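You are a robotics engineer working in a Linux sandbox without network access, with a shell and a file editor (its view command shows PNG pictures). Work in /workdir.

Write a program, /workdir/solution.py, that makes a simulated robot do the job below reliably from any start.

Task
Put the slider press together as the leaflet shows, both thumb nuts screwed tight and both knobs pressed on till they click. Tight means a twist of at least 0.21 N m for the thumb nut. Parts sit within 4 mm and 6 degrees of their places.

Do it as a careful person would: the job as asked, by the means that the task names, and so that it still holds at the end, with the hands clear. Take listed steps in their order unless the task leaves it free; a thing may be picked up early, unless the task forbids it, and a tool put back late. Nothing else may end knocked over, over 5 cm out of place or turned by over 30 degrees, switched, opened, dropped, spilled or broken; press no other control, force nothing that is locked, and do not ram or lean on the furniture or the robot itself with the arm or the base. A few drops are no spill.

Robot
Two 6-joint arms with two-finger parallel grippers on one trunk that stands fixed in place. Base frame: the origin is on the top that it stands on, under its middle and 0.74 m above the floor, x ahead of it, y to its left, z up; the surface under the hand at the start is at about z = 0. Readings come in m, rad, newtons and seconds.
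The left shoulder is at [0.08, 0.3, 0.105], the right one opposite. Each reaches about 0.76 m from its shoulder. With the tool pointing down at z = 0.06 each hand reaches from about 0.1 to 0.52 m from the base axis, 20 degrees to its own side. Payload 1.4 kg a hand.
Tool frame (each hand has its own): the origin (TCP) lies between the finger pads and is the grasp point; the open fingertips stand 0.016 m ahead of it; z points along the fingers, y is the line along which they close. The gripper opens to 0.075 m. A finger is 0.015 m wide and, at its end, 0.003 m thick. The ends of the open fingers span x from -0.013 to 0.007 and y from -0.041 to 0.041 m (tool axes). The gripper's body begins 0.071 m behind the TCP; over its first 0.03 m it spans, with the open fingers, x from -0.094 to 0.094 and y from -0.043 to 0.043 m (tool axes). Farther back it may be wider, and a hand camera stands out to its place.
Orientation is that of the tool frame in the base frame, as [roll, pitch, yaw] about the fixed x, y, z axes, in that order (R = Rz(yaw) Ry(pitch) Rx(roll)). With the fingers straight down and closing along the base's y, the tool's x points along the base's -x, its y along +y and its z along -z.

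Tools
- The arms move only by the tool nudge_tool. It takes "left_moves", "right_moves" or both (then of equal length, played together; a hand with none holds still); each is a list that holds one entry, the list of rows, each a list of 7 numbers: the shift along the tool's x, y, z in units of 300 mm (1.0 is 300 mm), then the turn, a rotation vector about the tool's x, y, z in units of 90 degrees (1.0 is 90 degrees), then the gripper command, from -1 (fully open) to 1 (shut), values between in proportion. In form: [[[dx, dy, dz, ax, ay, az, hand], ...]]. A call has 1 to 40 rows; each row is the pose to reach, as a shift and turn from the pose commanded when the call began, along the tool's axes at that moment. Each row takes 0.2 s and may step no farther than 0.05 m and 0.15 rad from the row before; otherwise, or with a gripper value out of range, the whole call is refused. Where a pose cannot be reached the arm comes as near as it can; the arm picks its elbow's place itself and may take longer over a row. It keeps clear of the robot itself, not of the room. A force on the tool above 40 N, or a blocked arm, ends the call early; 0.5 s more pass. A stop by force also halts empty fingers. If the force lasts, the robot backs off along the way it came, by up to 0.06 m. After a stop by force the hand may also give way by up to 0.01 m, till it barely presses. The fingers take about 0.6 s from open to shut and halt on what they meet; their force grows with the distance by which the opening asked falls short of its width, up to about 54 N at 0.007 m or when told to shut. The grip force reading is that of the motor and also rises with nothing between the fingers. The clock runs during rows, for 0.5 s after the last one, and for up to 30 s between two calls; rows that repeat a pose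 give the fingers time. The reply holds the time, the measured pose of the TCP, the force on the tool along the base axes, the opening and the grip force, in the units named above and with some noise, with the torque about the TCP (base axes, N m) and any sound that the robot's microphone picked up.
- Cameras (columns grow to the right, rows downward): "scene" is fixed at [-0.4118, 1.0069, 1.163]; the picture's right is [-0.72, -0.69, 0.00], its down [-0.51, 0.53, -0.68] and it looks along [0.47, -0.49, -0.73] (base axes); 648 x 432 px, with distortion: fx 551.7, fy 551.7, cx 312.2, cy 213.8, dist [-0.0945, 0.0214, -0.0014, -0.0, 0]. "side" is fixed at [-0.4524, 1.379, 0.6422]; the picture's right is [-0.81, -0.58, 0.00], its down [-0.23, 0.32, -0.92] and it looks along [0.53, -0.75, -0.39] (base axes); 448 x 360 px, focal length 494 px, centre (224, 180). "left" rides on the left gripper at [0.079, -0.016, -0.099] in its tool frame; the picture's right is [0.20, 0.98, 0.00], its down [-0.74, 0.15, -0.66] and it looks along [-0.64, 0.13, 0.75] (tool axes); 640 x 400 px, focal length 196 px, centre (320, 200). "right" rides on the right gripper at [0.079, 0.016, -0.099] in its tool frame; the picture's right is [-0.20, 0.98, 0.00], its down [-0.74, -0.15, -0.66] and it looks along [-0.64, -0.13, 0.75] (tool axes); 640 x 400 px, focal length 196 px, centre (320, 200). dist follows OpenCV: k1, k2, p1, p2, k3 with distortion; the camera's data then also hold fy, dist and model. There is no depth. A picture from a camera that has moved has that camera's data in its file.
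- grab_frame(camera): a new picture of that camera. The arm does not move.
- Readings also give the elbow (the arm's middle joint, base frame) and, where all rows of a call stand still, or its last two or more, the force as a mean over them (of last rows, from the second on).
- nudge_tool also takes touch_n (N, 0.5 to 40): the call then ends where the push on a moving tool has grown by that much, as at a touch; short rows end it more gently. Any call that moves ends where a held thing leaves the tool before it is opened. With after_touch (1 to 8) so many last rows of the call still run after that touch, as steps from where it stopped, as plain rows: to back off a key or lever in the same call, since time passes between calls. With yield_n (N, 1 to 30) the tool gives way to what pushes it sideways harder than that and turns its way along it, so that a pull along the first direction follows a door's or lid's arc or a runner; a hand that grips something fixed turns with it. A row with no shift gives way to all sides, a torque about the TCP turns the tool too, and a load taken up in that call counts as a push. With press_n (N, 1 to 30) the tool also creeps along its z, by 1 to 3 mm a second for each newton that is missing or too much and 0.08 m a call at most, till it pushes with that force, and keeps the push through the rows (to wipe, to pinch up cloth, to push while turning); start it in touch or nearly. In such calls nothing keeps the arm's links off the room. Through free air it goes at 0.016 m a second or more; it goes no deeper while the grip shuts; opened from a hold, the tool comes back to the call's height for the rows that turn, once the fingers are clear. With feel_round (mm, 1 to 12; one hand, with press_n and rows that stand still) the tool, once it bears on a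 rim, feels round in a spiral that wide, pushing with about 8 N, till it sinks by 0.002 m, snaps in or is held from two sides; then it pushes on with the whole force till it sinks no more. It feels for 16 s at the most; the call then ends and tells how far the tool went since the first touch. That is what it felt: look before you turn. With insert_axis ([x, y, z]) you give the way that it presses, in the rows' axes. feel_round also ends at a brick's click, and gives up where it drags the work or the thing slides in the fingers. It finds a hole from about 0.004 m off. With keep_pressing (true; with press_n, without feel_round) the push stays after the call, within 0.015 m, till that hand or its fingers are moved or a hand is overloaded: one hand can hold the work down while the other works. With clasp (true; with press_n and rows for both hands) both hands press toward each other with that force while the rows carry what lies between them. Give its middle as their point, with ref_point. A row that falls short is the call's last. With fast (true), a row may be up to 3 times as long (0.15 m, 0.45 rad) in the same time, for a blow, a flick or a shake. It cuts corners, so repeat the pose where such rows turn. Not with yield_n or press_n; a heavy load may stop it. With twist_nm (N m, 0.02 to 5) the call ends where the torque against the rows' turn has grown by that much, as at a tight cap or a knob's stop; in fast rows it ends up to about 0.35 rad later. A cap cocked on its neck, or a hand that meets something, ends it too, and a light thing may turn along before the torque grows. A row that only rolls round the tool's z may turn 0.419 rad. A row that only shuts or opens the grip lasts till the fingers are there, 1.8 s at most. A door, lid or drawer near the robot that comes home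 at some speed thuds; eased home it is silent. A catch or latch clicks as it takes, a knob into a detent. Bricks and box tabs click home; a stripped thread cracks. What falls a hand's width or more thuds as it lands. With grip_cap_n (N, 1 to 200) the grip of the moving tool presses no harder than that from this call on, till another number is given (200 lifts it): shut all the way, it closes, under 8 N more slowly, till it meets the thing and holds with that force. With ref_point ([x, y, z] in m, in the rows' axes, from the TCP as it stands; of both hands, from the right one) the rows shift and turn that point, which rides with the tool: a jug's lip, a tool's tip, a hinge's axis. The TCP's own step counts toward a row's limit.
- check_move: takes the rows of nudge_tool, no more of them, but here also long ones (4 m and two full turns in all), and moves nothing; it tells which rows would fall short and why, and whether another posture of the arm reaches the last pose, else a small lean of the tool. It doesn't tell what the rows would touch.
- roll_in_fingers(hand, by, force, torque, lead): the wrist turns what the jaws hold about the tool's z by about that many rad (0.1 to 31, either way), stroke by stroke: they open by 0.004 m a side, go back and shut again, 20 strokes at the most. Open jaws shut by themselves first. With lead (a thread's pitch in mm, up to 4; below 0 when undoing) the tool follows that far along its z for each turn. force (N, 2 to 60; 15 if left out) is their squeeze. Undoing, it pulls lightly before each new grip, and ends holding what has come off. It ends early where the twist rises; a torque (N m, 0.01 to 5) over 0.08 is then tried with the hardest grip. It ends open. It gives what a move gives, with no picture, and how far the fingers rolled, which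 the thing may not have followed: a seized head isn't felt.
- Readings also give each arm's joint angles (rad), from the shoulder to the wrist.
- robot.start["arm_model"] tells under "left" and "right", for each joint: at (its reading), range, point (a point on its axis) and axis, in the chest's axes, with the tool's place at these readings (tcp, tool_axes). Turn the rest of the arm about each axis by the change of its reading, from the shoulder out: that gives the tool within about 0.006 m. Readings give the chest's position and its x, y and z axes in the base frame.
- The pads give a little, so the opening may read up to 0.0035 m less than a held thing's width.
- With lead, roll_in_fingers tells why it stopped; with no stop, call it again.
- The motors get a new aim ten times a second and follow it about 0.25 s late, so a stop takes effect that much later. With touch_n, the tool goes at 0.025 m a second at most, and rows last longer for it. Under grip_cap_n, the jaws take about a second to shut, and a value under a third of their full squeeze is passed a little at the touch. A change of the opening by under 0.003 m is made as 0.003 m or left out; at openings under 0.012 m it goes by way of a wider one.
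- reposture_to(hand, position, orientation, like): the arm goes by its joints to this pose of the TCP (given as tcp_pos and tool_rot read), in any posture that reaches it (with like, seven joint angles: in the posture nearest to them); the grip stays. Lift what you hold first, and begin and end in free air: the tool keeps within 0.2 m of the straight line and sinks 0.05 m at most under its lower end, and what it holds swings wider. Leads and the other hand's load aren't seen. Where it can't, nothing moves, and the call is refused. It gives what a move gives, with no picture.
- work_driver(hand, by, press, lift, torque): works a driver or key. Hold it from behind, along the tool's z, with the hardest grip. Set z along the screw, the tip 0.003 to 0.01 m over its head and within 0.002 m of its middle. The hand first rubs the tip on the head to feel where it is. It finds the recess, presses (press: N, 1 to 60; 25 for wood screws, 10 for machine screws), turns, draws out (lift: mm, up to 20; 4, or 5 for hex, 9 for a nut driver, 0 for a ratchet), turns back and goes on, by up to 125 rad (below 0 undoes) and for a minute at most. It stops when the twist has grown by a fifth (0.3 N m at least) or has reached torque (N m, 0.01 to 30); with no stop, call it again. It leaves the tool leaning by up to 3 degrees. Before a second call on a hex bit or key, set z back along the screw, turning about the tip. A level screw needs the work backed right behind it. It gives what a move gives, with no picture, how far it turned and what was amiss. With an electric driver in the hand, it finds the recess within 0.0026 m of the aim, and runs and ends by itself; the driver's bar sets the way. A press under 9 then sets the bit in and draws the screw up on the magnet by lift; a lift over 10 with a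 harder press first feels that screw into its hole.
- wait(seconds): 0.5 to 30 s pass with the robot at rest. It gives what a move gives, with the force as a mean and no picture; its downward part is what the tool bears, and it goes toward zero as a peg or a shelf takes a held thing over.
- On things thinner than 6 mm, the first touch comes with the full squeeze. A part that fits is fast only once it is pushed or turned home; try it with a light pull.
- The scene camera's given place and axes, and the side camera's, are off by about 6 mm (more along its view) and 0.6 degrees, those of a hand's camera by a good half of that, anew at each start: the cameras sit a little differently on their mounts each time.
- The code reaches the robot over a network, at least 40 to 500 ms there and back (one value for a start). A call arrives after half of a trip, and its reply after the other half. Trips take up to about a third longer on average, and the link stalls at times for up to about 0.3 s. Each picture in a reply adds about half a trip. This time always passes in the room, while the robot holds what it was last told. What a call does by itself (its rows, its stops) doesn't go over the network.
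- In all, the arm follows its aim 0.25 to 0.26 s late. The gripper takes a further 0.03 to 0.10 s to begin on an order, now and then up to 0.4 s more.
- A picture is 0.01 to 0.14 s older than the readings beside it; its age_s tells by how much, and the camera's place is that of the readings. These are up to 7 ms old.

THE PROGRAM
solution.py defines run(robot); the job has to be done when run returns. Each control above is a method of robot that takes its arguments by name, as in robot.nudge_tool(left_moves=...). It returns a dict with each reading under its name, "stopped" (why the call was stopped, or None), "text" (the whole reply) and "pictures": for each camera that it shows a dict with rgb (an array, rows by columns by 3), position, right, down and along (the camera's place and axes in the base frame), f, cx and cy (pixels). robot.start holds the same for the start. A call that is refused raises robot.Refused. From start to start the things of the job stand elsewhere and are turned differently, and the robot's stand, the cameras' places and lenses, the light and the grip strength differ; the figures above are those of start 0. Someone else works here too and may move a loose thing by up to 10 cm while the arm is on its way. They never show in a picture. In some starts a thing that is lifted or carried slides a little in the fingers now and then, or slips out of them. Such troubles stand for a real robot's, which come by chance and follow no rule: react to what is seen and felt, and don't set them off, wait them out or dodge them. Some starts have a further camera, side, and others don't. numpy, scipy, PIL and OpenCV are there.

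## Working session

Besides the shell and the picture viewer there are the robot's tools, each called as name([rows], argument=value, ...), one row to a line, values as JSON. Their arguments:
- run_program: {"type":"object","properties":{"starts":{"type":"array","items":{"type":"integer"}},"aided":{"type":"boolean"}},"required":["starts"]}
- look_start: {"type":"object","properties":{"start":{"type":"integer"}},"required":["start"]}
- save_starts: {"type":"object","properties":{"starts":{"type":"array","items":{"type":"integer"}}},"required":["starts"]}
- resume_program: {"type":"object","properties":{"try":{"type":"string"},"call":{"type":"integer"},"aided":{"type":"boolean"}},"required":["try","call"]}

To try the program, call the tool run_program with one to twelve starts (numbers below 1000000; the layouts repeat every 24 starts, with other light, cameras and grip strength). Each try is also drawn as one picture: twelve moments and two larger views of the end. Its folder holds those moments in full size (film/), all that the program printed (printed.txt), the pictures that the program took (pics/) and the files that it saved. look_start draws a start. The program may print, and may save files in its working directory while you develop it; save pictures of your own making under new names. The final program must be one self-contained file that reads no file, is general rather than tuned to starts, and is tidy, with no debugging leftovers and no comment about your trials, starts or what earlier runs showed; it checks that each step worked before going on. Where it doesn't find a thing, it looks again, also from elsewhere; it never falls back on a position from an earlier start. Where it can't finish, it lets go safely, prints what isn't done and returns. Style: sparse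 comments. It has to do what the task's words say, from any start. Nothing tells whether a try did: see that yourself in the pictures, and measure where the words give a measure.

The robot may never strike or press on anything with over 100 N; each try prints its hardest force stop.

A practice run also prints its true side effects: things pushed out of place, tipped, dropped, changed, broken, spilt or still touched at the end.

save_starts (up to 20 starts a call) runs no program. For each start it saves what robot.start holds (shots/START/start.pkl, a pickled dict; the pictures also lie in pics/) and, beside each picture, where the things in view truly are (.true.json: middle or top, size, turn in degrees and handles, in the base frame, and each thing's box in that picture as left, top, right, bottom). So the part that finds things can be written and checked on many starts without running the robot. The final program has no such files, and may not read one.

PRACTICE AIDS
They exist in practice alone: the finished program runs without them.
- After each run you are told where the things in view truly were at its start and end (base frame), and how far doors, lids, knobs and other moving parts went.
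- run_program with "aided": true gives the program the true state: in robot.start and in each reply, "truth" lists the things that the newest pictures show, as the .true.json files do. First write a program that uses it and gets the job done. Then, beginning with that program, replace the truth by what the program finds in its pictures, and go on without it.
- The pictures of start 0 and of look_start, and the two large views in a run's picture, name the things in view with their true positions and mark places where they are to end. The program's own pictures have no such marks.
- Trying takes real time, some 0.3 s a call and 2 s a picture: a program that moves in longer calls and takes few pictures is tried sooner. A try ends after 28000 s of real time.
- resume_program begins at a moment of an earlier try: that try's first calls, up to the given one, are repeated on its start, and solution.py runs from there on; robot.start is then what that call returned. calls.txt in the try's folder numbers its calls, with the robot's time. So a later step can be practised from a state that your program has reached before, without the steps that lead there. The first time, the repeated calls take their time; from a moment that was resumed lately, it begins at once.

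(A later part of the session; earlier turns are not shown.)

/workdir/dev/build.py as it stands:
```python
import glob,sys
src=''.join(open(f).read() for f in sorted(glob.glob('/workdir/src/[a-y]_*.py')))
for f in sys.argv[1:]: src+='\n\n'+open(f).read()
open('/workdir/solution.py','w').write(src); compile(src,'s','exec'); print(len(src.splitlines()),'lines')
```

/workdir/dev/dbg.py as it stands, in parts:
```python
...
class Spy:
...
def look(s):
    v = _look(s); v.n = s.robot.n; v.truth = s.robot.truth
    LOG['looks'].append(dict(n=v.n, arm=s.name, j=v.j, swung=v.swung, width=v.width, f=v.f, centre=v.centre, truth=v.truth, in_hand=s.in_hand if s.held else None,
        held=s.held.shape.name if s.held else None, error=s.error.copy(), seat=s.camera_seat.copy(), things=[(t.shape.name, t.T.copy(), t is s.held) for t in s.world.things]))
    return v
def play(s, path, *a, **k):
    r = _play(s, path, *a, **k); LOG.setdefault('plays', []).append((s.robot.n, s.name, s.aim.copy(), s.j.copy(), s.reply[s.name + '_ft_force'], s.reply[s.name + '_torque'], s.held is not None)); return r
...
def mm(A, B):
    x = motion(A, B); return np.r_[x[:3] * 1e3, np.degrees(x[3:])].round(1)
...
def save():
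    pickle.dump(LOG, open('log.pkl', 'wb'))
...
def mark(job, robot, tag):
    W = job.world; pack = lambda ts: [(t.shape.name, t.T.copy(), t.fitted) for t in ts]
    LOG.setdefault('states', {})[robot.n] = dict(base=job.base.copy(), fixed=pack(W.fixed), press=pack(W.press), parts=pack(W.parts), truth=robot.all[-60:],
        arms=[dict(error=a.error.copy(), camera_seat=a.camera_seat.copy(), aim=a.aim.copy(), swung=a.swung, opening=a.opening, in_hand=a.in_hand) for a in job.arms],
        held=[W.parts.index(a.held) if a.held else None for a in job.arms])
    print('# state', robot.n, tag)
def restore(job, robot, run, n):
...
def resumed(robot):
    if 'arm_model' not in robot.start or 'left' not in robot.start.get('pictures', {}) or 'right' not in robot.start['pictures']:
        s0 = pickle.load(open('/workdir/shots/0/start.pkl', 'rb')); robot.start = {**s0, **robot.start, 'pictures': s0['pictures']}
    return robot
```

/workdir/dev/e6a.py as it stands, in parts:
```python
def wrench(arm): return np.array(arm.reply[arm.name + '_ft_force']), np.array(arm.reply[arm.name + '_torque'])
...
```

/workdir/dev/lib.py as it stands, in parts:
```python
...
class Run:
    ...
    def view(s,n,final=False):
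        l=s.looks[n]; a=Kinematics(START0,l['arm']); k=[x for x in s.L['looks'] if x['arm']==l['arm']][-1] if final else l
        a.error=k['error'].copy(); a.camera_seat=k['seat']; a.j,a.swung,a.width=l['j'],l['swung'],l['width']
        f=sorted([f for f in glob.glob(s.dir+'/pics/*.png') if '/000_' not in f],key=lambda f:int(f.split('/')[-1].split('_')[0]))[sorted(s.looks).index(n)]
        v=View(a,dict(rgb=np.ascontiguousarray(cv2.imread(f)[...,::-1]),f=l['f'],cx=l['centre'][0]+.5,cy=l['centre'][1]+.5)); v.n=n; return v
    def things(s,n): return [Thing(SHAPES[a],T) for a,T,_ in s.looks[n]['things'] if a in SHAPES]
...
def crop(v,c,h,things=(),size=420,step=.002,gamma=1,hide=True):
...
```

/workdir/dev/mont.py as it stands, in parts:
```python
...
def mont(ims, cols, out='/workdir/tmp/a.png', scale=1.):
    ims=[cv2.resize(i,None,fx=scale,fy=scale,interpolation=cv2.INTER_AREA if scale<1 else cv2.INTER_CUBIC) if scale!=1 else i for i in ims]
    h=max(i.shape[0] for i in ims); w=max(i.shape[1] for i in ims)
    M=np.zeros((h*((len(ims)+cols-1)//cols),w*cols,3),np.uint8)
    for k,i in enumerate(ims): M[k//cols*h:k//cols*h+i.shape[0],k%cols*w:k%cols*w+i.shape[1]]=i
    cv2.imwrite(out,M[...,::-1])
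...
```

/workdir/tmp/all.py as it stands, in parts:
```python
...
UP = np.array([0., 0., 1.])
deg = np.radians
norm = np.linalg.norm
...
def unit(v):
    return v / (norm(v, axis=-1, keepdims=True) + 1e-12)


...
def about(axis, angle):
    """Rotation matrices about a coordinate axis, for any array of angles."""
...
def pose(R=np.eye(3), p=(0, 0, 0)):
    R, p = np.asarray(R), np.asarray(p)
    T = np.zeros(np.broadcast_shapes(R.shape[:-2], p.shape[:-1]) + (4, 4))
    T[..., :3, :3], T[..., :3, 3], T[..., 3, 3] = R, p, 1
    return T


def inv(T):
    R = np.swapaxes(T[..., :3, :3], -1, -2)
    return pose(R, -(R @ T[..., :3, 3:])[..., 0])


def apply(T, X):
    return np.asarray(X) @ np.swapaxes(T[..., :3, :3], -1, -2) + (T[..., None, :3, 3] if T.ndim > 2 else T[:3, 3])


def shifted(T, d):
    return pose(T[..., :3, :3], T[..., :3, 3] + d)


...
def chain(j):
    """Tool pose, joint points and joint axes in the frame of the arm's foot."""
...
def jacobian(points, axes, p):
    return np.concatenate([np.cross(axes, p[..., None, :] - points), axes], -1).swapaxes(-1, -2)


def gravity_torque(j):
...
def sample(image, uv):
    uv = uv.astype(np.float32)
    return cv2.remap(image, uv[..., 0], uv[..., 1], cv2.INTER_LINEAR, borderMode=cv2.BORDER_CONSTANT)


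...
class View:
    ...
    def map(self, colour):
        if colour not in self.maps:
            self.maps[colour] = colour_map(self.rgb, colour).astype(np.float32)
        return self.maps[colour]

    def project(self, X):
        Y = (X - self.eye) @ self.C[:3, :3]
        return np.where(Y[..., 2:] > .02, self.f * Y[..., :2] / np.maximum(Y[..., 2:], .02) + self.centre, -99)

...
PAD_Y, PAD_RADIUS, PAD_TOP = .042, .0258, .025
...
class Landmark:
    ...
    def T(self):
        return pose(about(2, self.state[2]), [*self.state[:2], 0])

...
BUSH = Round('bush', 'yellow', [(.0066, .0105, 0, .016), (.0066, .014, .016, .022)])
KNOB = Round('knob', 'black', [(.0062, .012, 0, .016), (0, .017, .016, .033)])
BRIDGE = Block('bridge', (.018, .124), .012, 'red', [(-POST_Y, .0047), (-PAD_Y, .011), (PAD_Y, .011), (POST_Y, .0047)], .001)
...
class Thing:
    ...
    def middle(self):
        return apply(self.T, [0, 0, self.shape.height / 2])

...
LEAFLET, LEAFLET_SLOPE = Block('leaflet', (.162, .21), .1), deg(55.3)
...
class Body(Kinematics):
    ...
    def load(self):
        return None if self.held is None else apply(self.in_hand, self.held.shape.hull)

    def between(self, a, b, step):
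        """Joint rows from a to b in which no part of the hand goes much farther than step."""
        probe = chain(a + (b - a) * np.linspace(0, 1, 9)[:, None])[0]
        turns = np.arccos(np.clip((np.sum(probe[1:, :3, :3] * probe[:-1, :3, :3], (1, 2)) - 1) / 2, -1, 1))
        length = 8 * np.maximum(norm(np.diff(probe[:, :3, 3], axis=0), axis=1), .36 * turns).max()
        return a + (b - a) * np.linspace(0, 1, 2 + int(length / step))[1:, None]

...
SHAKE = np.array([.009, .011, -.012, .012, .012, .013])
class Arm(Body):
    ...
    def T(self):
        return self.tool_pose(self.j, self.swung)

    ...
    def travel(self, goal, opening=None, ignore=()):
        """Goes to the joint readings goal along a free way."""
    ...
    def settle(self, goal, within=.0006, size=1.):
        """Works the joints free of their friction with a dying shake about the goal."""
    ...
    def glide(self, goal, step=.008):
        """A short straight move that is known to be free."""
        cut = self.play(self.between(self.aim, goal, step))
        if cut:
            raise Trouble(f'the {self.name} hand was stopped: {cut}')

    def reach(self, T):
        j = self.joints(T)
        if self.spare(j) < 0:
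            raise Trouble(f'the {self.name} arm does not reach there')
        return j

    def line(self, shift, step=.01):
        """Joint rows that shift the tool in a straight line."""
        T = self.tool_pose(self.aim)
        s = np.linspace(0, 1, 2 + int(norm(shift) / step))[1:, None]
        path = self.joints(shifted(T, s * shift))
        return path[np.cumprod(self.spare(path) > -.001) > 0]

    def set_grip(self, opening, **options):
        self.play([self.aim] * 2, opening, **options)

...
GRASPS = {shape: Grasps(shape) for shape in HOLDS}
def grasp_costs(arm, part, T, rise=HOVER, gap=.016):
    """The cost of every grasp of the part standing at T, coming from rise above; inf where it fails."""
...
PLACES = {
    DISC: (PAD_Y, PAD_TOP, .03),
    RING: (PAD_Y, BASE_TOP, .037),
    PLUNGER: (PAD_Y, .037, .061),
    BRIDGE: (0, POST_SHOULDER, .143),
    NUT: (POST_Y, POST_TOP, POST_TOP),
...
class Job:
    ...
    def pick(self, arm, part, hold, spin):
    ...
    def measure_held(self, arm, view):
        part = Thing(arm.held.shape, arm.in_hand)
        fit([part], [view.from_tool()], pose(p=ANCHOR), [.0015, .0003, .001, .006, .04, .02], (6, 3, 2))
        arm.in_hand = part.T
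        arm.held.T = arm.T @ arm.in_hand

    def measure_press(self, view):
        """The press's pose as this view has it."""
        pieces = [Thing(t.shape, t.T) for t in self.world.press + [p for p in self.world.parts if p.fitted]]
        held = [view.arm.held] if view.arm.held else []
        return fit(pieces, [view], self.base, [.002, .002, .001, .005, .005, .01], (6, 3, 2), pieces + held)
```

```bash
cd /workdir; cat runs/019_start25/printed.txt | cut -c1-330 | head -30; ls runs/019_start25 runs/019_start25/pics | head -60; python3 - <<'E'
import pickle
L=pickle.load(open('runs/019_start25/log.pkl','rb'))
for i,(n,kw,r) in enumerate(L['calls']):
    if n=='nudge_tool' and i>44: print(i+365,[k for k in r if k not in ('time',)][-4:], r['text'][-200:].replace('\n',' | '))
E
```

```text
stale aim left [-0.67  0.13  1.51  1.32 -0.22 -0.87] [ 1.31 -0.1   1.56  0.99 -0.02  0.  ]
== bush 1 left cost 0.31 pitch 14.999999999999998 h 0.019 n 366
 width 0.0262 in hand [ 0.4  0.   0.2  0.   0.7 -0.1]
 n 380 in hand [ 0.3  0.   0.   0.   0.7 -0.1] press [ 1.   1.  -0.3 -0.1 -0.4  0.2] mine [  0.24  40.68 163.85] [([0.309, 0.058, 0.09], -50.0, 0), ([0.308, 0.142, 0.09], 11.0, 0), ([0.309, 0.141, 0.164], 162.0, 1), ([0.308, 0.1, 0.065], -90.0, 0)]
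# state 384 above
 down 0.135 386 mine [ -0.61  42.16 135.23] [([0.309, 0.058, 0.09], -50.0, 0), ([0.308, 0.142, 0.09], 11.0, 0), ([0.308, 0.143, 0.146], 162.0, 2), ([0.308, 0.1, 0.065], -90.0, 0)] [-0.9  0.2 -1.3] [-0.04 -0.04 -0.09]
 down 0.122 388 mine [ -0.77  42.56 122.28] [([0.309, 0.058, 0.09], -50.0, 0), ([0.308, 0.143, 0.09], 11.0, 0), ([0.308, 0.143, 0.134], 162.0, 2), ([0.308, 0.1, 0.065], -90.0, 0)] [-3.   3.7 -4.8] [-0.12 -0.04 -0.08]
 down 0.116 390 mine [ -1.15  42.02 117.14] [([0.309, 0.058, 0.09], -50.0, 0), ([0.308, 0.143, 0.09], 11.0, 0), ([0.308, 0.143, 0.128], 162.0, 2), ([0.308, 0.1, 0.065], -90.0, 0)] [-4.   3.6 -2.5] [ 0.05  0.05 -0.06]
 down 0.11 392 mine [ -0.93  42.12 112.85] [([0.309, 0.058, 0.09], -50.0, 0), ([0.308, 0.143, 0.09], 11.0, 0), ([0.308, 0.143, 0.124], 162.0, 2), ([0.308, 0.1, 0.065], -90.0, 0)] [ 0.6 -0.3  1.8] [0.03 0.   0.02]
 left n 396 [([0.309, 0.058, 0.09], -50.0, 0), ([0.308, 0.143, 0.09], 11.0, 0), ([0.308, 0.143, 0.124], 162.0, 2), ([0.308, 0.1, 0.065], -90.0, 0)]
# state 396 left
== knob 1 left cost 0.31 pitch 14.999999999999998 h 0.023 n 396
 width 0.0329 in hand [ 0.6  0.2 -0.1 -0.   1.4  0. ]
 n 408 in hand [-0.   0.2  0.2 -0.   0.2  0. ] press [ 1.1  0.3 -0.2 -0.2 -0.4  0.1] mine [  0.01  41.39 169.66] [([0.309, 0.058, 0.09], -50.0, 0), ([0.308, 0.143, 0.09], 11.0, 0), ([0.306, 0.143, 0.17], 12.0, 1), ([0.308, 0.1, 0.065], -90.0, 0)]
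# state 411 above
 down 0.139 413 mine [  0.64  41.61 139.8 ] [([0.309, 0.058, 0.09], -50.0, 0), ([0.308, 0.142, 0.09], 11.0, 0), ([0.307, 0.142, 0.157], 11.0, 2), ([0.308, 0.1, 0.065], -90.0, 0)] [-1.5  1.  -0.8] [-0.06 -0.02 -0.06]
 down 0.134 415 mine [  0.46  41.52 135.18] [([0.309, 0.058, 0.09], -50.0, 0), ([0.308, 0.143, 0.09], 11.0, 0), ([0.307, 0.143, 0.152], 11.0, 2), ([0.308, 0.1, 0.065], -90.0, 0)] [ 5.6 -1.7  5.6] [ 0.07  0.18 -0.13]
 down 0.129 417 mine [  0.52  41.42 134.22] [([0.309, 0.058, 0.09], -50.0, 0), ([0.308, 0.143, 0.09], 11.0, 0), ([0.307, 0.143, 0.152], 12.0, 3), ([0.308, 0.1, 0.065], -90.0, 0)] [-3.5  3.6  0.1] [ 0.02  0.13 -0.15]
 down 0.124 419 mine [  0.47  41.27 133.33] [([0.309, 0.058, 0.09], -50.0, 0), ([0.308, 0.143, 0.09], 11.0, 0), ([0.307, 0.143, 0.151], 11.0, 4), ([0.308, 0.1, 0.065], -90.0, 0)] [0.6 1.6 8.3] [ 0.06  0.2  -0.14]
 down 0.118 421 mine [  1.24  41.44 130.24] [([0.309, 0.058, 0.09], -50.0, 0), ([0.308, 0.142, 0.09], 11.0, 0), ([0.307, 0.143, 0.148], 12.0, 4), ([0.308, 0.1, 0.065], -90.0, 0)] [ 3.8 -2.  12.3] [0.17 0.18 0.12]
 down 0.11 423 mine [  0.97  41.44 129.83] [([0.309, 0.058, 0.09], -50.0, 0), ([0.308, 0.142, 0.09], 11.0, 0), ([0.307, 0.143, 0.148], 12.0, 5), ([0.308, 0.1, 0.065], -90.0, 0)] [-0.8  0.3 11.7] [0.18 0.28 0.02]
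 left n 427 [([0.309, 0.058, 0.09], -50.0, 0), ([0.308, 0.142, 0.09], 11.0, 0), ([0.307, 0.143, 0.148], 11.0, 3), ([0.308, 0.1, 0.065], -90.0, 0)]
# state 427 left
runs/019_start25:
calls.txt
film
film.png
log.pkl
pics
printed.txt
solution.py

runs/019_start25/pics:
423_right.json
423_right.png
430_left.json
430_left.png
436_left.json
436_left.png
439_left.json
439_left.png
446_left.json
446_left.png
448_left.json
448_left.png
450_left.json
450_left.png
452_left.json
452_left.png
456_left.json
456_left.png
459_left.json
459_left.png
465_left.json
465_left.png
468_left.json
468_left.png
474_left.json
474_left.png
476_left.json
476_left.png
478_left.json
478_left.png
480_left.json
480_left.png
482_left.json
482_left.png
484_left.json
484_left.png
488_left.json
488_left.png
410 ["left joints allow a turn about the tool's z of", 'chest position', 'chest axes', 'truth'] lbow: [0.0592, -0.2949, 0.3682] | left joints allow a turn about the tool's z of: [2.269, -2.094] | chest position: [0.0001, 0.0001, 0.1051] | chest axes: [[1.0, 0.0, 0.0], [0.0, 1.0, 0.0], [0.0, 0.0, 1.0]]
411 ["left joints allow a turn about the tool's z of", 'chest position', 'chest axes', 'truth'] lbow: [0.0592, -0.2949, 0.3682] | left joints allow a turn about the tool's z of: [2.269, -2.094] | chest position: [0.0001, 0.0001, 0.1051] | chest axes: [[1.0, 0.0, 0.0], [0.0, 1.0, 0.0], [0.0, 0.0, 1.0]]
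412 ["left joints allow a turn about the tool's z of", 'chest position', 'chest axes', 'truth'] lbow: [0.0592, -0.2949, 0.3682] | left joints allow a turn about the tool's z of: [2.269, -2.094] | chest position: [0.0001, 0.0001, 0.1051] | chest axes: [[1.0, 0.0, 0.0], [0.0, 1.0, 0.0], [0.0, 0.0, 1.0]]
414 ["left joints allow a turn about the tool's z of", 'chest position', 'chest axes', 'truth'] lbow: [0.0592, -0.2949, 0.3682] | left joints allow a turn about the tool's z of: [2.269, -2.094] | chest position: [0.0001, 0.0001, 0.1051] | chest axes: [[1.0, 0.0, 0.0], [0.0, 1.0, 0.0], [0.0, 0.0, 1.0]]
416 ["left joints allow a turn about the tool's z of", 'chest position', 'chest axes', 'truth'] lbow: [0.0592, -0.2949, 0.3682] | left joints allow a turn about the tool's z of: [2.269, -2.094] | chest position: [0.0001, 0.0001, 0.1051] | chest axes: [[1.0, 0.0, 0.0], [0.0, 1.0, 0.0], [0.0, 0.0, 1.0]]
418 ["left joints allow a turn about the tool's z of", 'chest position', 'chest axes', 'truth'] lbow: [0.0592, -0.2949, 0.3682] | left joints allow a turn about the tool's z of: [2.269, -2.094] | chest position: [0.0001, 0.0001, 0.1051] | chest axes: [[1.0, 0.0, 0.0], [0.0, 1.0, 0.0], [0.0, 0.0, 1.0]]
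420 ["left joints allow a turn about the tool's z of", 'chest position', 'chest axes', 'truth'] 0.0592, -0.2949, 0.3682] | left joints allow a turn about the tool's z of: [2.269, -2.094] | chest position: [0.0001, 0.0001, 0.1051] | chest axes: [[1.0, 0.0, 0.0001], [0.0, 1.0, 0.0], [-0.0001, 0.0, 1.0]]
422 ["left joints allow a turn about the tool's z of", 'chest position', 'chest axes', 'truth']  -0.2949, 0.3682] | left joints allow a turn about the tool's z of: [2.269, -2.094] | chest position: [0.0001, 0.0001, 0.1051] | chest axes: [[1.0, 0.0, 0.0001], [0.0, 1.0, 0.0001], [-0.0001, -0.0001, 1.0]]
424 ["left joints allow a turn about the tool's z of", 'chest position', 'chest axes', 'truth'] lbow: [0.0592, -0.2949, 0.3682] | left joints allow a turn about the tool's z of: [2.269, -2.094] | chest position: [0.0001, 0.0001, 0.1051] | chest axes: [[1.0, 0.0, 0.0], [0.0, 1.0, 0.0], [0.0, 0.0, 1.0]]
425 ["left joints allow a turn about the tool's z of", 'chest position', 'chest axes', 'truth'] lbow: [0.0592, -0.2949, 0.3682] | left joints allow a turn about the tool's z of: [2.269, -2.094] | chest position: [0.0001, 0.0001, 0.1051] | chest axes: [[1.0, 0.0, 0.0], [0.0, 1.0, 0.0], [0.0, 0.0, 1.0]]
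426 ["left joints allow a turn about the tool's z of", 'chest position', 'chest axes', 'truth'] lbow: [0.0592, -0.2949, 0.3682] | left joints allow a turn about the tool's z of: [2.269, -2.094] | chest position: [0.0001, 0.0001, 0.1051] | chest axes: [[1.0, 0.0, 0.0], [0.0, 1.0, 0.0], [0.0, 0.0, 1.0]]
```

View /workdir/runs/019_start25/film.png

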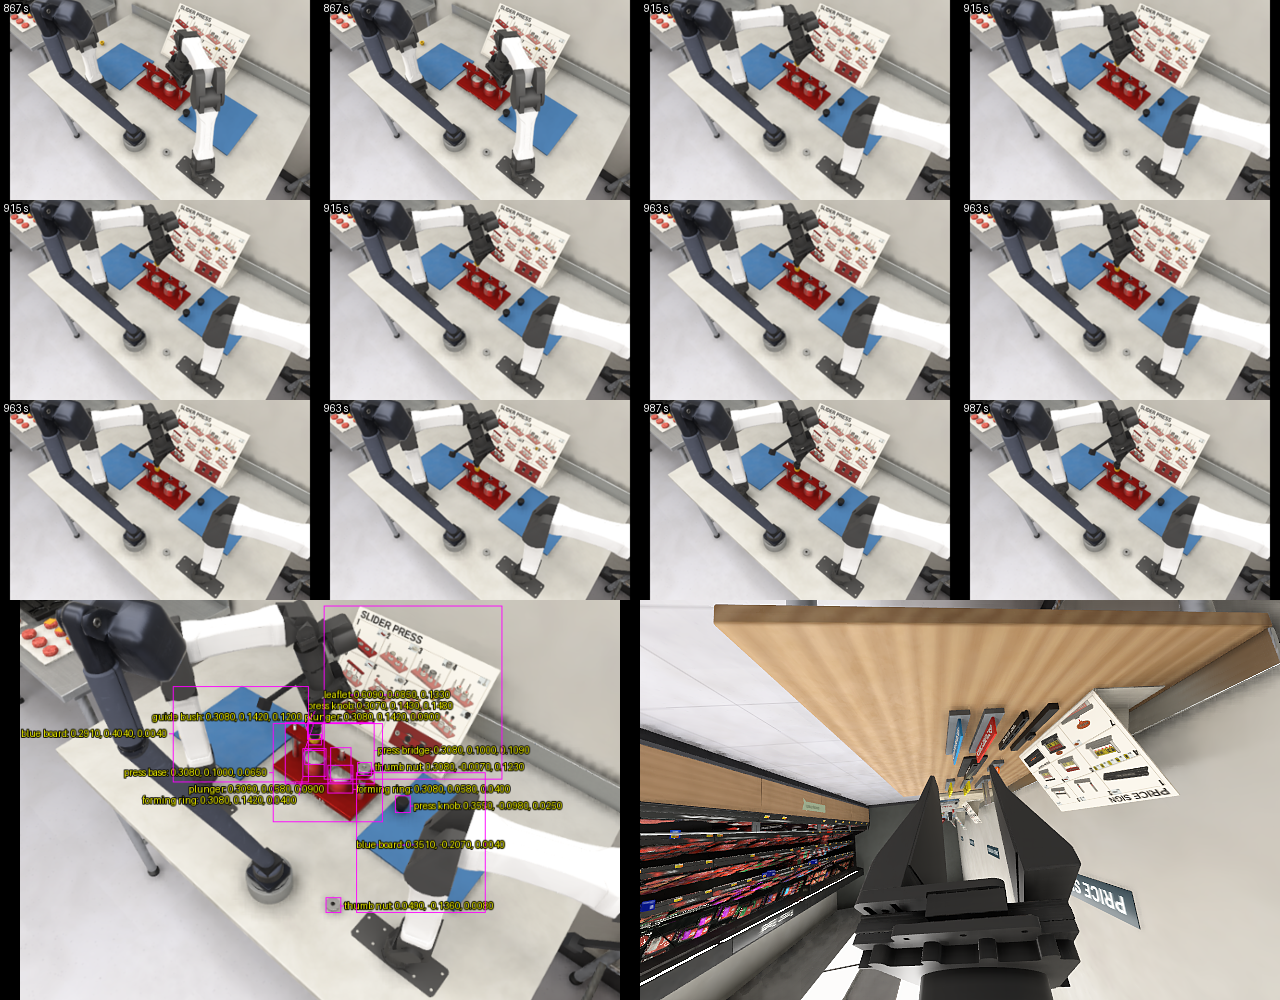

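```bash
cd /workdir; python3 - <<'E'
import pickle,glob
L=pickle.load(open('runs/019_start25/log.pkl','rb'))
print(L['calls'][55][2]['text'])
for f in sorted(glob.glob('runs/*/log.pkl')):
    L=pickle.load(open(f,'rb'))
    for i,(n,kw,r) in enumerate(L.get('calls',[])):
        if any(w in r['text'].lower() for w in('click','sound','thud','heard')): print(f,i,[l for l in r['text'].split('\n') if any(w in l.lower() for w in('click','sound','thud','heard'))])
E
cat > tmp/v.py <<'E'
import sys; sys.path.insert(0,'/workdir/dev')
from lib import *
R=Run('019'); print(sorted(R.looks))
ims=[]
for n in (380,386,390,392,396,408,413,415,419,421,423,427):
    v=R.view(n); base=[t for t in R.things(n) if t.shape is BRIDGE][0].T
    ims.append(crop(v,apply(base,[0,.042,.03]),.04,size=400,gamma=.6))
mont(ims,4)
E
cat dev/mont.py; python3 tmp/v.py
```

```text
time: 979.0
left_tcp_pos: [0.3041, 0.1413, 0.1666]
left_tool_rot: [-3.114, 0.349, 2.636]
left_ft_force: [3.8, -2.0, 12.3]
left_torque: [0.17, 0.18, 0.12]
left_grip_width: 0.0329
left_grip_force: 53.4
left_joint angles: [0.564, -0.073, 0.0, 1.728, 1.136, 1.562, 0.054]
left_elbow: [0.0611, 0.2999, 0.368]
right_tcp_pos: [0.158, -0.6362, 0.2436]
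right_tool_rot: [-3.136, 0.691, 1.855]
right_ft_force: [-0.6, -0.5, 0.5]
right_torque: [0.01, -0.02, 0.0]
right_grip_width: 0.0384
right_grip_force: 0.1
right_joint angles: [-1.285, -0.094, 0.0, 1.545, 1.0, 1.576, 0.002]
right_elbow: [0.0592, -0.2949, 0.3682]
left joints allow a turn about the tool's z of: [2.269, -2.094]
chest position: [0.0001, 0.0001, 0.1051]
chest axes: [[1.0, 0.0, 0.0001], [0.0, 1.0, 0.0], [-0.0001, 0.0, 1.0]]
import sys, cv2, numpy as np
def mont(ims, cols, out='/workdir/tmp/a.png', scale=1.):
    ims=[cv2.resize(i,None,fx=scale,fy=scale,interpolation=cv2.INTER_AREA if scale<1 else cv2.INTER_CUBIC) if scale!=1 else i for i in ims]
    h=max(i.shape[0] for i in ims); w=max(i.shape[1] for i in ims)
    M=np.zeros((h*((len(ims)+cols-1)//cols),w*cols,3),np.uint8)
    for k,i in enumerate(ims): M[k//cols*h:k//cols*h+i.shape[0],k%cols*w:k%cols*w+i.shape[1]]=i
    cv2.imwrite(out,M[...,::-1])
if __name__=='__main__':
    ims=[]
    for f in sys.argv[3:]:
        i=np.ascontiguousarray(cv2.imread(f)[...,::-1]); cv2.putText(i,f.split('/')[-1][:-4],(4,16),0,.55,(255,0,255),2); ims.append(i)
    mont(ims,int(sys.argv[1]),scale=float(sys.argv[2]))
[371, 377, 380, 386, 388, 390, 392, 396, 399, 405, 408, 413, 415, 417, 419, 421, 423, 427]Traceback (most recent call last):
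  File "<stdin>", line 6, in <module>
AttributeError: 'list' object has no attribute 'get'
```

```bash
cd /workdir; python3 - <<'E'
import pickle,glob
for f in sorted(glob.glob('runs/01*/log.pkl')):
    L=pickle.load(open(f,'rb'))
    for i,(n,kw,r) in enumerate(L.get('calls',[])):
        if any(w in r['text'].lower() for w in('click','sound','thud','heard')): print(f,i,[l for l in r['text'].split('\n') if any(w in l.lower() for w in('click','sound','thud','heard'))])
E
```

```text
(no output)
```

View /workdir/tmp/a.png

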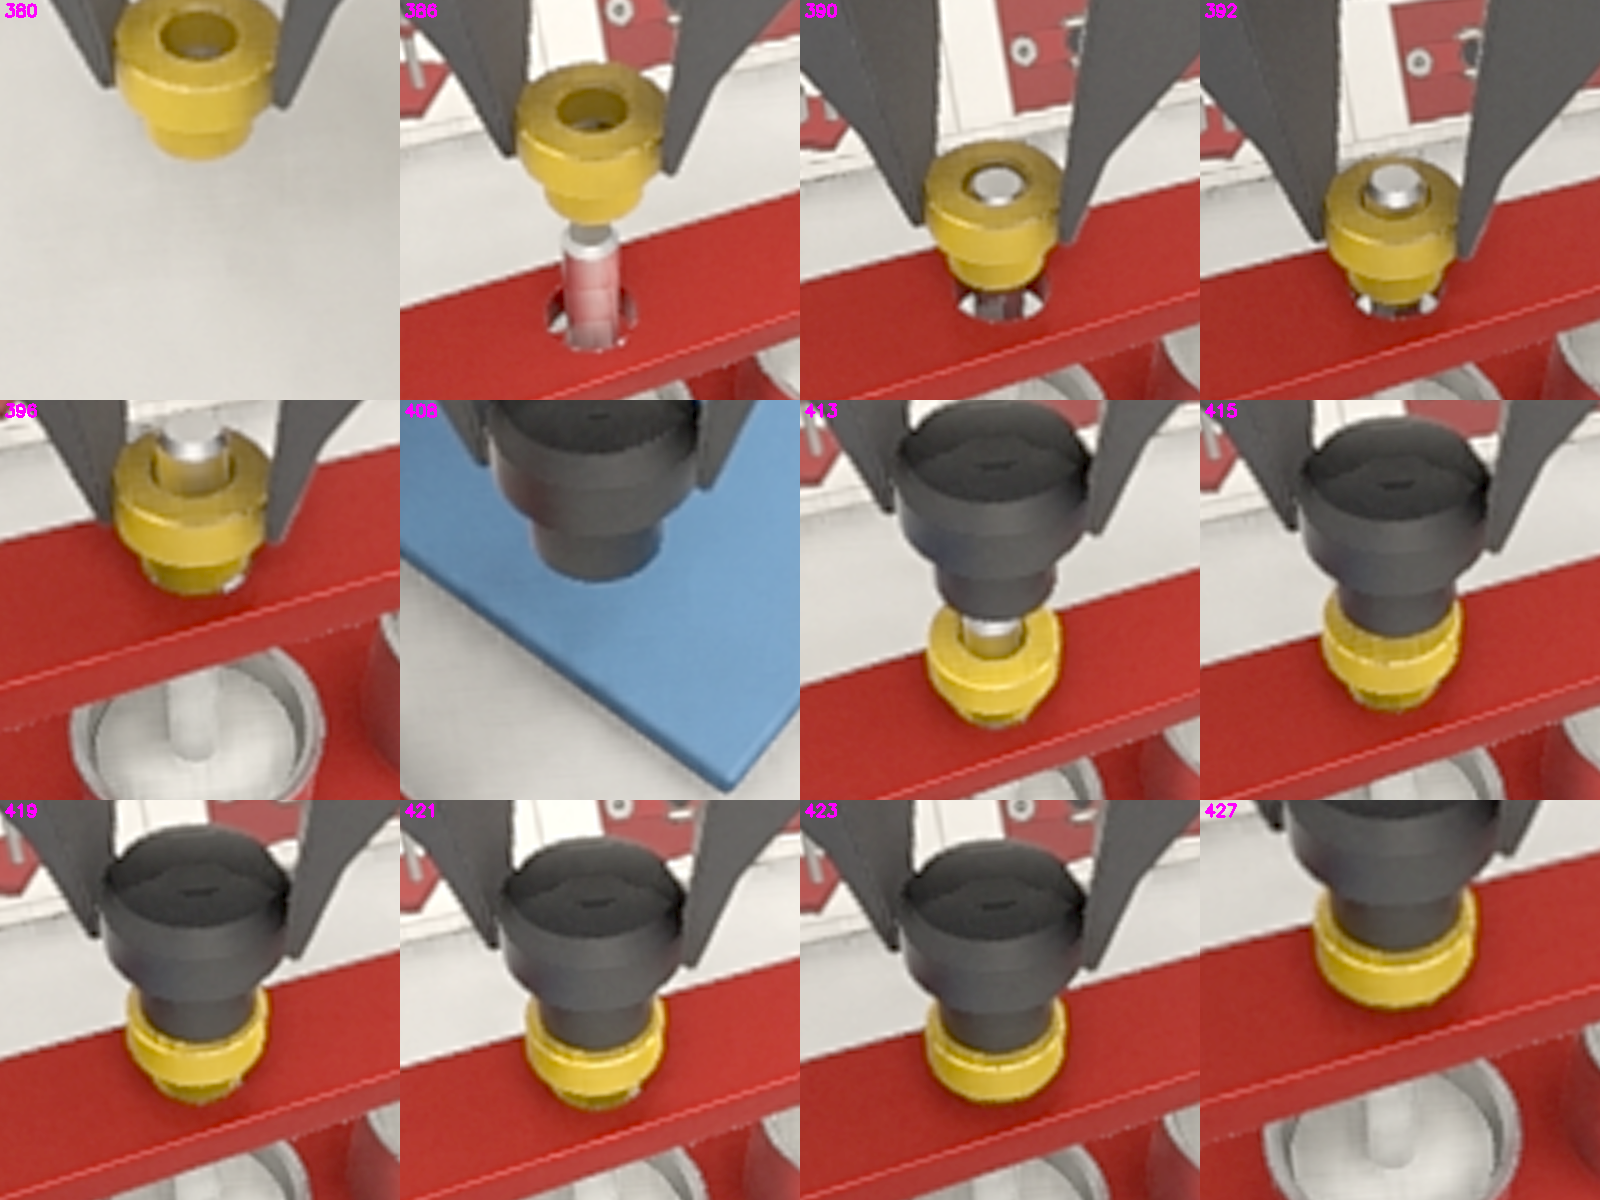

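```bash
cd /workdir; ls tmp | head -50; cat dev/t_leaf.py
```

```text
V.pkl
a.png
all.py
b.png
m0.png
m12.png
m18.png
m6.png
tab.py
v.py
from lib import *
import json
ims=[]
for run in('005_start17','007_start20'):
    D,arms,views=load_old(run); marks=find_landmarks(views); calibrate(arms,marks,views,(30,20,12,6,3,3))
    tr=list({tuple(t['centre']):t for l in D['log'] for t in l['truth']}.values())
    B=[t for t in tr if t['name']=='press base'][0]; G=marks[0].T@inv(pose(p=[*B['centre'][:2],0]))
    L=[t for t in tr if t['name']=='leaflet']
    print(L)
    if not L: continue
    L=L[0]; T=G@pose(about(2,deg(L['yaw']+90)),[*L['centre'][:2],0])
    E=[]
    for y in(-.21,.21):
        for a,b in(((-.0965,y,0),(.0965,y,0)),((-.0965,y,0),(.0965,y,.265)),((-.0965,y,0),(-.0965,0,0)),((.0965,y,.265),(.0965,0,.265)),((.0965,y,0),(.0965,y,.265))):
            E.append(np.linspace(a,b,20))
    X=apply(T,np.vstack(E)); sc=[]
    for v in views:
        im=v.raw.copy()
        for u in v.project(X): cv2.circle(im,tuple(np.round(u).astype(int).tolist()),1,(0,200,0),-1)
        sc.append((-v.sees(X).sum(),len(sc),im))
    ims+=[s[2] for s in sorted(sc)[:2]]
mont(ims,2)
for s in range(40):
    import glob
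    tr=[t for f in glob.glob(f'/workdir/shots/{s}/pics/*.true.json') for t in (lambda d:d if isinstance(d,list) else d.get('things',d))(json.load(open(f)))]
    L=[t for t in tr if t['name']=='leaflet'];B=[t for t in tr if t['name']=='press base']
    if L: print(s,B[0]['centre'],L[0]['centre'],L[0]['yaw'],L[0]['size'])
```

```bash
cd /workdir; cat > tmp/v.py <<'E'
import sys; sys.path.insert(0,'/workdir/dev')
from lib import *
out=[]
for run in ('019','014','011'):
    R=Run(run)
    for n in sorted(R.looks):
        th=[t for t in R.things(n) if t.shape is LEAFLET]
        if not th: th=[t for t in R.things(sorted(R.looks)[-1]) if t.shape is LEAFLET]
        v=R.view(n,True); T=th[0].T
        a,b=np.meshgrid(np.linspace(.17,-.17,950),np.linspace(.215,-.215,1200),indexing='ij')
        X=apply(T,np.stack([a,b,0*a+.1],-1).reshape(-1,3)).reshape(950,1200,3)
        uv=v.project(X).astype(np.float32); free=sample(v.free,uv)
        q=free*np.abs(unit(X-v.eye)@T[:3,2])**.5/norm(X-v.eye,axis=-1)/((unit(X-v.eye)@v.C[:3,2]).clip(.3,1))
        out.append((q[475:].mean(),run,n,cv2.remap(v.raw,uv[...,0],uv[...,1],cv2.INTER_CUBIC)))
out.sort(key=lambda o:-o[0]); print([o[:3] for o in out[:6]])
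mont([out[0][3]],1)
E
python3 tmp/v.py
```

```text
[(np.float64(2.645585364016243), '014', 17), (np.float64(2.641521266033261), '011', 17), (np.float64(2.5578761299742085), '011', 184), (np.float64(2.55655048258315), '011', 192), (np.float64(2.5472672818318016), '014', 196), (np.float64(2.536260876538458), '014', 190)]
```

View /workdir/tmp/a.png

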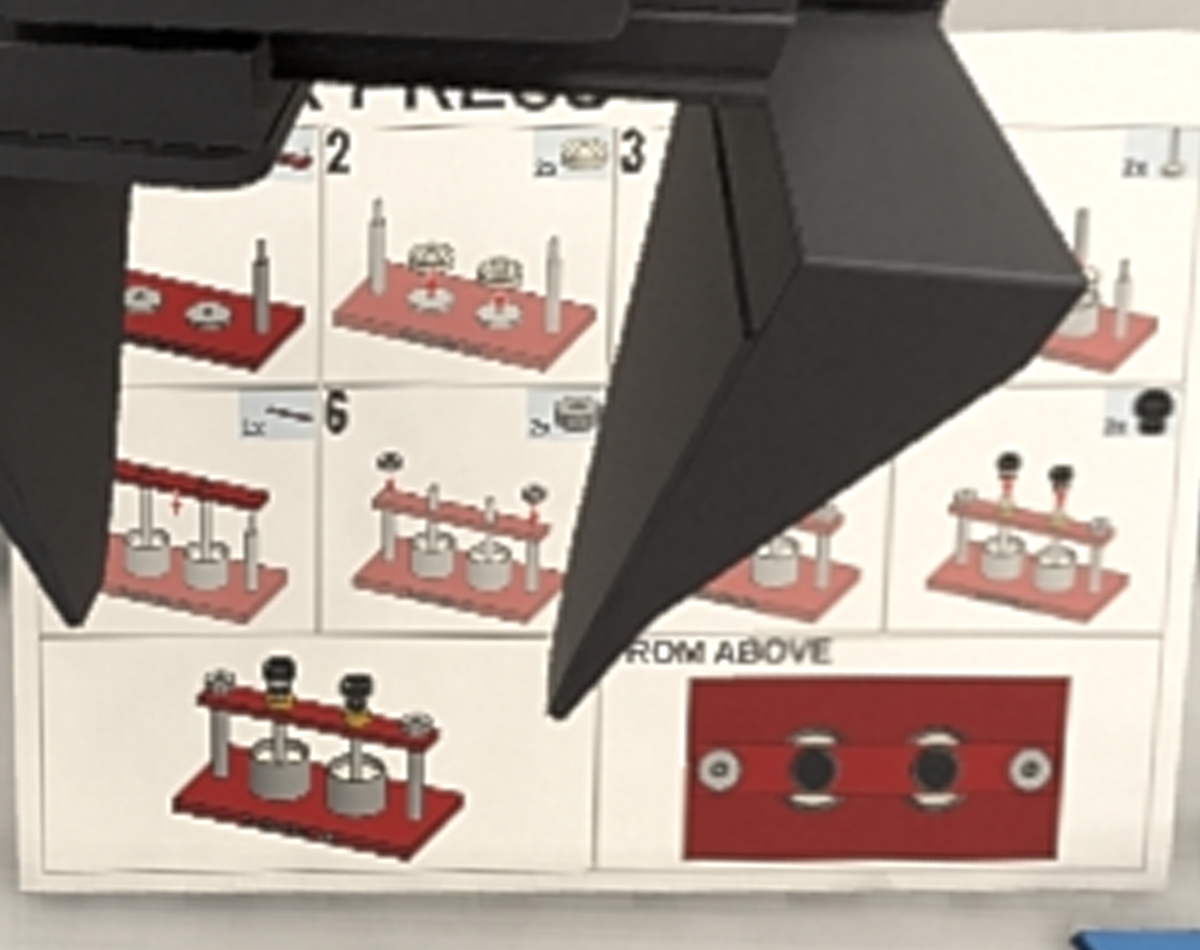

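```bash
cd /workdir; cat > tmp/k.py <<'E'
import sys; sys.path.insert(0,'/workdir/dev')
from lib import *
import matplotlib
E
cat > tmp/k.py <<'E'
import sys; sys.path.insert(0,'/workdir/dev')
from lib import *
for runs in (('014','015','016','019'),('011','013')):
  for name in('left','right'):
    D=[];Tq=[];G=[]
    for run in runs:
        L=Run(run).L
        for n,nm,aim,j,f,t,held in L.get('plays',[]):
            if nm!=name or np.abs(aim-j).max()<1e-9 or np.abs(aim-j).max()>.3: continue
            T,P,A=chain(j); J=jacobian(P,A,T[:3,3]); D.append(aim-j); Tq.append(-J.T@np.r_[f,t]); G.append(gravity_torque(j))
    D,Tq,G=map(np.array,(D,Tq,G)); print(runs,name,len(D))
    for k in range(6):
        X=np.c_[D[:,k],np.ones(len(D)),G[:,k]]; c=np.linalg.lstsq(X,Tq[:,k],rcond=None)[0]
        print('  ',k,c,'res',np.std(X@c-Tq[:,k]).round(3),'tq std',Tq[:,k].std().round(2),'max',np.abs(Tq[:,k]).max().round(2),'d max',np.abs(D[:,k]).max().round(3),'mean d',D[:,k].mean().round(4))
L=Run('019').L
for n,nm,aim,j,f,t,held in L['plays'][-12:]:
    T,P,A=chain(j); J=jacobian(P,A,T[:3,3]); print(n,1e3*(aim-j),-J.T@np.r_[f,t],f)
E
python3 tmp/k.py
```

```text
('014', '015', '016', '019') left 160
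   0 [ 4.11 -0.01  0.  ] res 0.256 tq std 0.26 max 0.99 d max 0.008 mean d -0.0001
   1 [32.93  0.32 -0.08] res 0.707 tq std 0.76 max 2.88 d max 0.039 mean d 0.0002
   2 [79.53 -2.51  0.41] res 1.383 tq std 1.49 max 4.19 d max 0.035 mean d 0.0001
   3 [-20.9   -0.18   0.18] res 0.959 tq std 0.97 max 3.18 d max 0.026 mean d -0.0006
   4 [ 6.26 -0.02 -0.02] res 0.13 tq std 0.13 max 0.49 d max 0.025 mean d 0.0011
   5 [ 8.05 -0.   -2.73] res 0.113 tq std 0.12 max 0.45 d max 0.009 mean d 0.0004
('014', '015', '016', '019') right 167
   0 [ 6.61 -0.03  0.  ] res 0.224 tq std 0.22 max 0.64 d max 0.016 mean d 0.0
   1 [15.17  0.3  -0.05] res 0.76 tq std 0.77 max 2.86 d max 0.013 mean d 0.002
   2 [16.6   1.16 -0.25] res 1.506 tq std 1.51 max 4.83 d max 0.032 mean d -0.0022
   3 [ 1.45 -0.2  -0.04] res 1.145 tq std 1.15 max 4.15 d max 0.016 mean d 0.0014
   4 [ 1.79 -0.02 -0.23] res 0.11 tq std 0.11 max 0.58 d max 0.015 mean d 0.0004
   5 [7.29 0.   5.35] res 0.141 tq std 0.16 max 0.53 d max 0.059 mean d -0.0025
('011', '013') left 101
   0 [ 1.58 -0.02  0.  ] res 0.243 tq std 0.24 max 0.96 d max 0.01 mean d 0.0003
   1 [23.52 -0.02 -0.02] res 0.603 tq std 0.62 max 1.61 d max 0.015 mean d -0.0001
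   2 [83.3  -7.85  1.47] res 1.296 tq std 1.4 max 3.59 d max 0.022 mean d -0.0014
   3 [-45.73  -0.07   0.95] res 0.909 tq std 0.97 max 2.67 d max 0.013 mean d 0.0008
   4 [ 4.53 -0.03  0.24] res 0.152 tq std 0.15 max 0.45 d max 0.023 mean d 0.0017
   5 [1.1  0.01 4.55] res 0.108 tq std 0.11 max 0.38 d max 0.014 mean d -0.0002
('011', '013') right 60
   0 [13.9   0.03  0.  ] res 0.279 tq std 0.28 max 0.72 d max 0.01 mean d 0.0006
   1 [-4.65  0.05 -0.04] res 0.932 tq std 0.94 max 2.42 d max 0.016 mean d -0.0004
   2 [ -0.78 -16.73   2.85] res 1.79 tq std 1.9 max 4.02 d max 0.022 mean d 0.0013
   3 [-2.18 -1.3   2.02] res 1.404 tq std 1.46 max 3.55 d max 0.015 mean d -0.0021
   4 [ 0.64  0.02 -0.06] res 0.116 tq std 0.12 max 0.27 d max 0.018 mean d -0.0012
   5 [ 4.04  0.   -9.43] res 0.094 tq std 0.1 max 0.43 d max 0.01 mean d 0.0007
409 [-3.26 -0.95  0.23 -4.54  3.9   0.05] [ 0.51 -0.16 -0.16 -0.09  0.32 -0.23] [-1.2, -1.9, -0.3]
410 [-2.17  0.93  0.58 -3.98  2.3   2.07] [-0.13 -0.14 -0.35 -0.22 -0.06  0.02] [-0.4, 0.8, -0.7]
411 [-2.7  -0.82  2.28 -3.36  3.86  2.03] [ 0.01  0.08  0.04 -0.05  0.01  0.04] [-0.1, 0.2, 0.3]
412 [-1.92 -1.96  4.99 -2.    2.45  2.05] [ 0.05 -0.04 -0.52 -0.41  0.05  0.05] [-1.5, 1.0, -0.8]
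414 [ 1.51  0.45  3.93 -1.14 -0.26  3.39] [-0.35  0.95  2.51  1.37 -0.17  0.16] [5.6, -1.7, 5.6]
416 [  2.63   4.75  15.14 -10.16  -2.01   1.09] [-0.17  0.23 -1.06 -1.3  -0.09  0.19] [-3.5, 3.6, 0.1]
418 [  2.73  16.63  18.53 -12.26  -1.07   2.7 ] [-0.34  2.07  2.12  0.04 -0.15  0.18] [0.6, 1.6, 8.3]
420 [ -2.75  22.    23.89 -15.23   1.95   1.16] [-0.23  2.83  4.19  1.3  -0.1  -0.11] [3.8, -2.0, 12.3]
422 [  0.19  39.44  35.21 -26.24  -1.06   1.  ] [ 0.03  2.88  2.94 -0.    0.06 -0.04] [-0.8, 0.3, 11.7]
424 [-3.84  4.72 -2.98  6.71  1.72  0.73] [ 0.37 -0.86 -2.83 -1.77  0.09  0.06] [-6.6, 3.0, -5.4]
425 [-0.15  3.1  -2.92  7.24 -1.61  1.37] [ 0.03 -0.04 -0.53 -0.43  0.02 -0.  ] [-1.6, 0.9, -0.7]
426 [ 2.15  3.49 -0.68  3.34 -1.8   1.73] [-0.19 -0.71 -1.32 -0.55 -0.1   0.08] [-1.4, 1.9, -3.8]
```

```bash
cd /workdir; cat > dev/e12.py <<'E'
STIFF = np.array([80., 80, 80, 10, 10, 10])
def tr(robot, name):
    return [(t['centre'], t['tilt']) for t in robot.truth if t['name'] in name and t['centre'][2] > .1]
def loaded(arm, j, p, force):
    T, P, A = chain(j)
    return j - force * jacobian(P, A, apply(T, p))[2] / STIFF
def shove(job, robot, arm, part, B, local, forces, name):
    for F in forces:
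        z = apply(inv(B), part.T[:3, 3])[2]
        j = arm.reach(B @ pose(local[:3, :3], [*local[:2, 3], z]) @ inv(arm.in_hand))
        aim = loaded(arm, j, arm.in_hand[:3, 3], F)
        cut = arm.play(np.vstack([arm.between(arm.aim, aim, .003), aim, aim])); r = arm.reply
        v = arm.look()
        print(' F', F, v.n, 'mine', mm(B @ pose(local[:3, :3], [*local[:2, 3], 0]), part.T), tr(robot, name), *wrench(arm), (1e3 * (arm.aim - arm.j)).round(0), [l for l in r['text'].split('\n') if l.split(':')[0] not in robot.start and 'allow a' not in l])
    z = apply(inv(B), part.T[:3, 3])[2]; j = arm.reach(B @ pose(local[:3, :3], [*local[:2, 3], z]) @ inv(arm.in_hand)); arm.glide(j, .005)
    H0 = arm.in_hand; v = arm.look(); job.measure_held(arm, v); print(' after', v.n, mm(H0, arm.in_hand), tr(robot, name))
def run(robot):
    robot = Spy(resumed(robot)); job = Job(robot)
    try:
        restore(job, robot, '019', 396); arm = job.arms[0]
        part = [p for p in job.world.parts if p.shape is BUSH and p.fitted][0]; part.T[2, 3] = .113
        arm.in_hand = pose(p=-.0025 * arm.in_hand[:3, 2]) @ arm.in_hand; arm.in_hand = pose(p=arm.in_hand[:3, 2] * .005) @ arm.in_hand
        arm.in_hand = arm.in_hand @ pose(p=-.005 * UP)
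        j = arm.reach(part.T @ inv(arm.in_hand)); arm.glide(j); arm.settle(j, .001, .6); arm.set_grip(0); arm.held = part
        v = arm.look(); job.measure_held(arm, v); B = job.measure_press(v); local = inv(job.base) @ part.T; local = pose(about(2, np.arctan2(local[1, 0], local[0, 0])), [0, PAD_Y, 0])
        shove(job, robot, arm, part, B, local, (4, 8, 12, 16, 20, 25), ('guide bush',))
        arm.set_grip(.036); arm.held = None; arm.play(arm.line(.03 * UP)); v = arm.look(); print(' left', v.n, tr(robot, ('guide bush',))); mark(job, robot, 'bush home')
        shape = KNOB; y, seat, entry = PLACES[shape]; local = pose(p=[0, y, seat]); G = GRASPS[shape]
        part = max([p for p in job.world.parts if p.shape is KNOB], key=lambda p: -p.middle[0])
        a = grasp_costs(arm, part, part.T); b = grasp_costs(arm, part, job.base @ local, entry - seat + .012, .008)
        c = a.min(1) + b.min(1) + 99 * (G.pitch < deg(36)); h = c.argmin(); s0, s1 = a[h].argmin(), b[h].argmin(); print('pitch', np.degrees(G.pitch[h]), c[h])
        job.pick(arm, part, h, s0); job.measure_held(arm, arm.look()); local = local @ pose(about(2, G.spins[s1] - G.spins[s0]))
        def goal(B, z): return arm.reach(shifted(B @ local, (z - seat) * UP) @ inv(arm.in_hand))
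        j = goal(job.base, entry + .01); arm.travel(j); arm.settle(j); v = arm.look(); job.measure_held(arm, v); B = job.measure_press(v)
        j = goal(B, entry + .004); arm.glide(j); arm.settle(j, .0005, .7); mark(job, robot, 'above'); n = 16
        arm.play([goal(B, z) + .5 * SHAKE * (-1) ** k * (k < n - 1) for k, z in enumerate(np.linspace(entry + .004, .131, n))])
        shove(job, robot, arm, part, B, local, (4, 8, 12, 16, 20, 25, 30), ('press knob', 'guide bush'))
        arm.set_grip(.044); arm.held = None; arm.play(arm.line(.03 * UP)); v = arm.look(); print(' left', v.n, tr(robot, ('press knob', 'guide bush'))); mark(job, robot, 'knob')
    except Exception: traceback.print_exc(file=__import__('sys').stdout)
    save()
E
python3 dev/build.py dev/dbg.py dev/e6a.py dev/e12.py
```

```text
1297 lines
```

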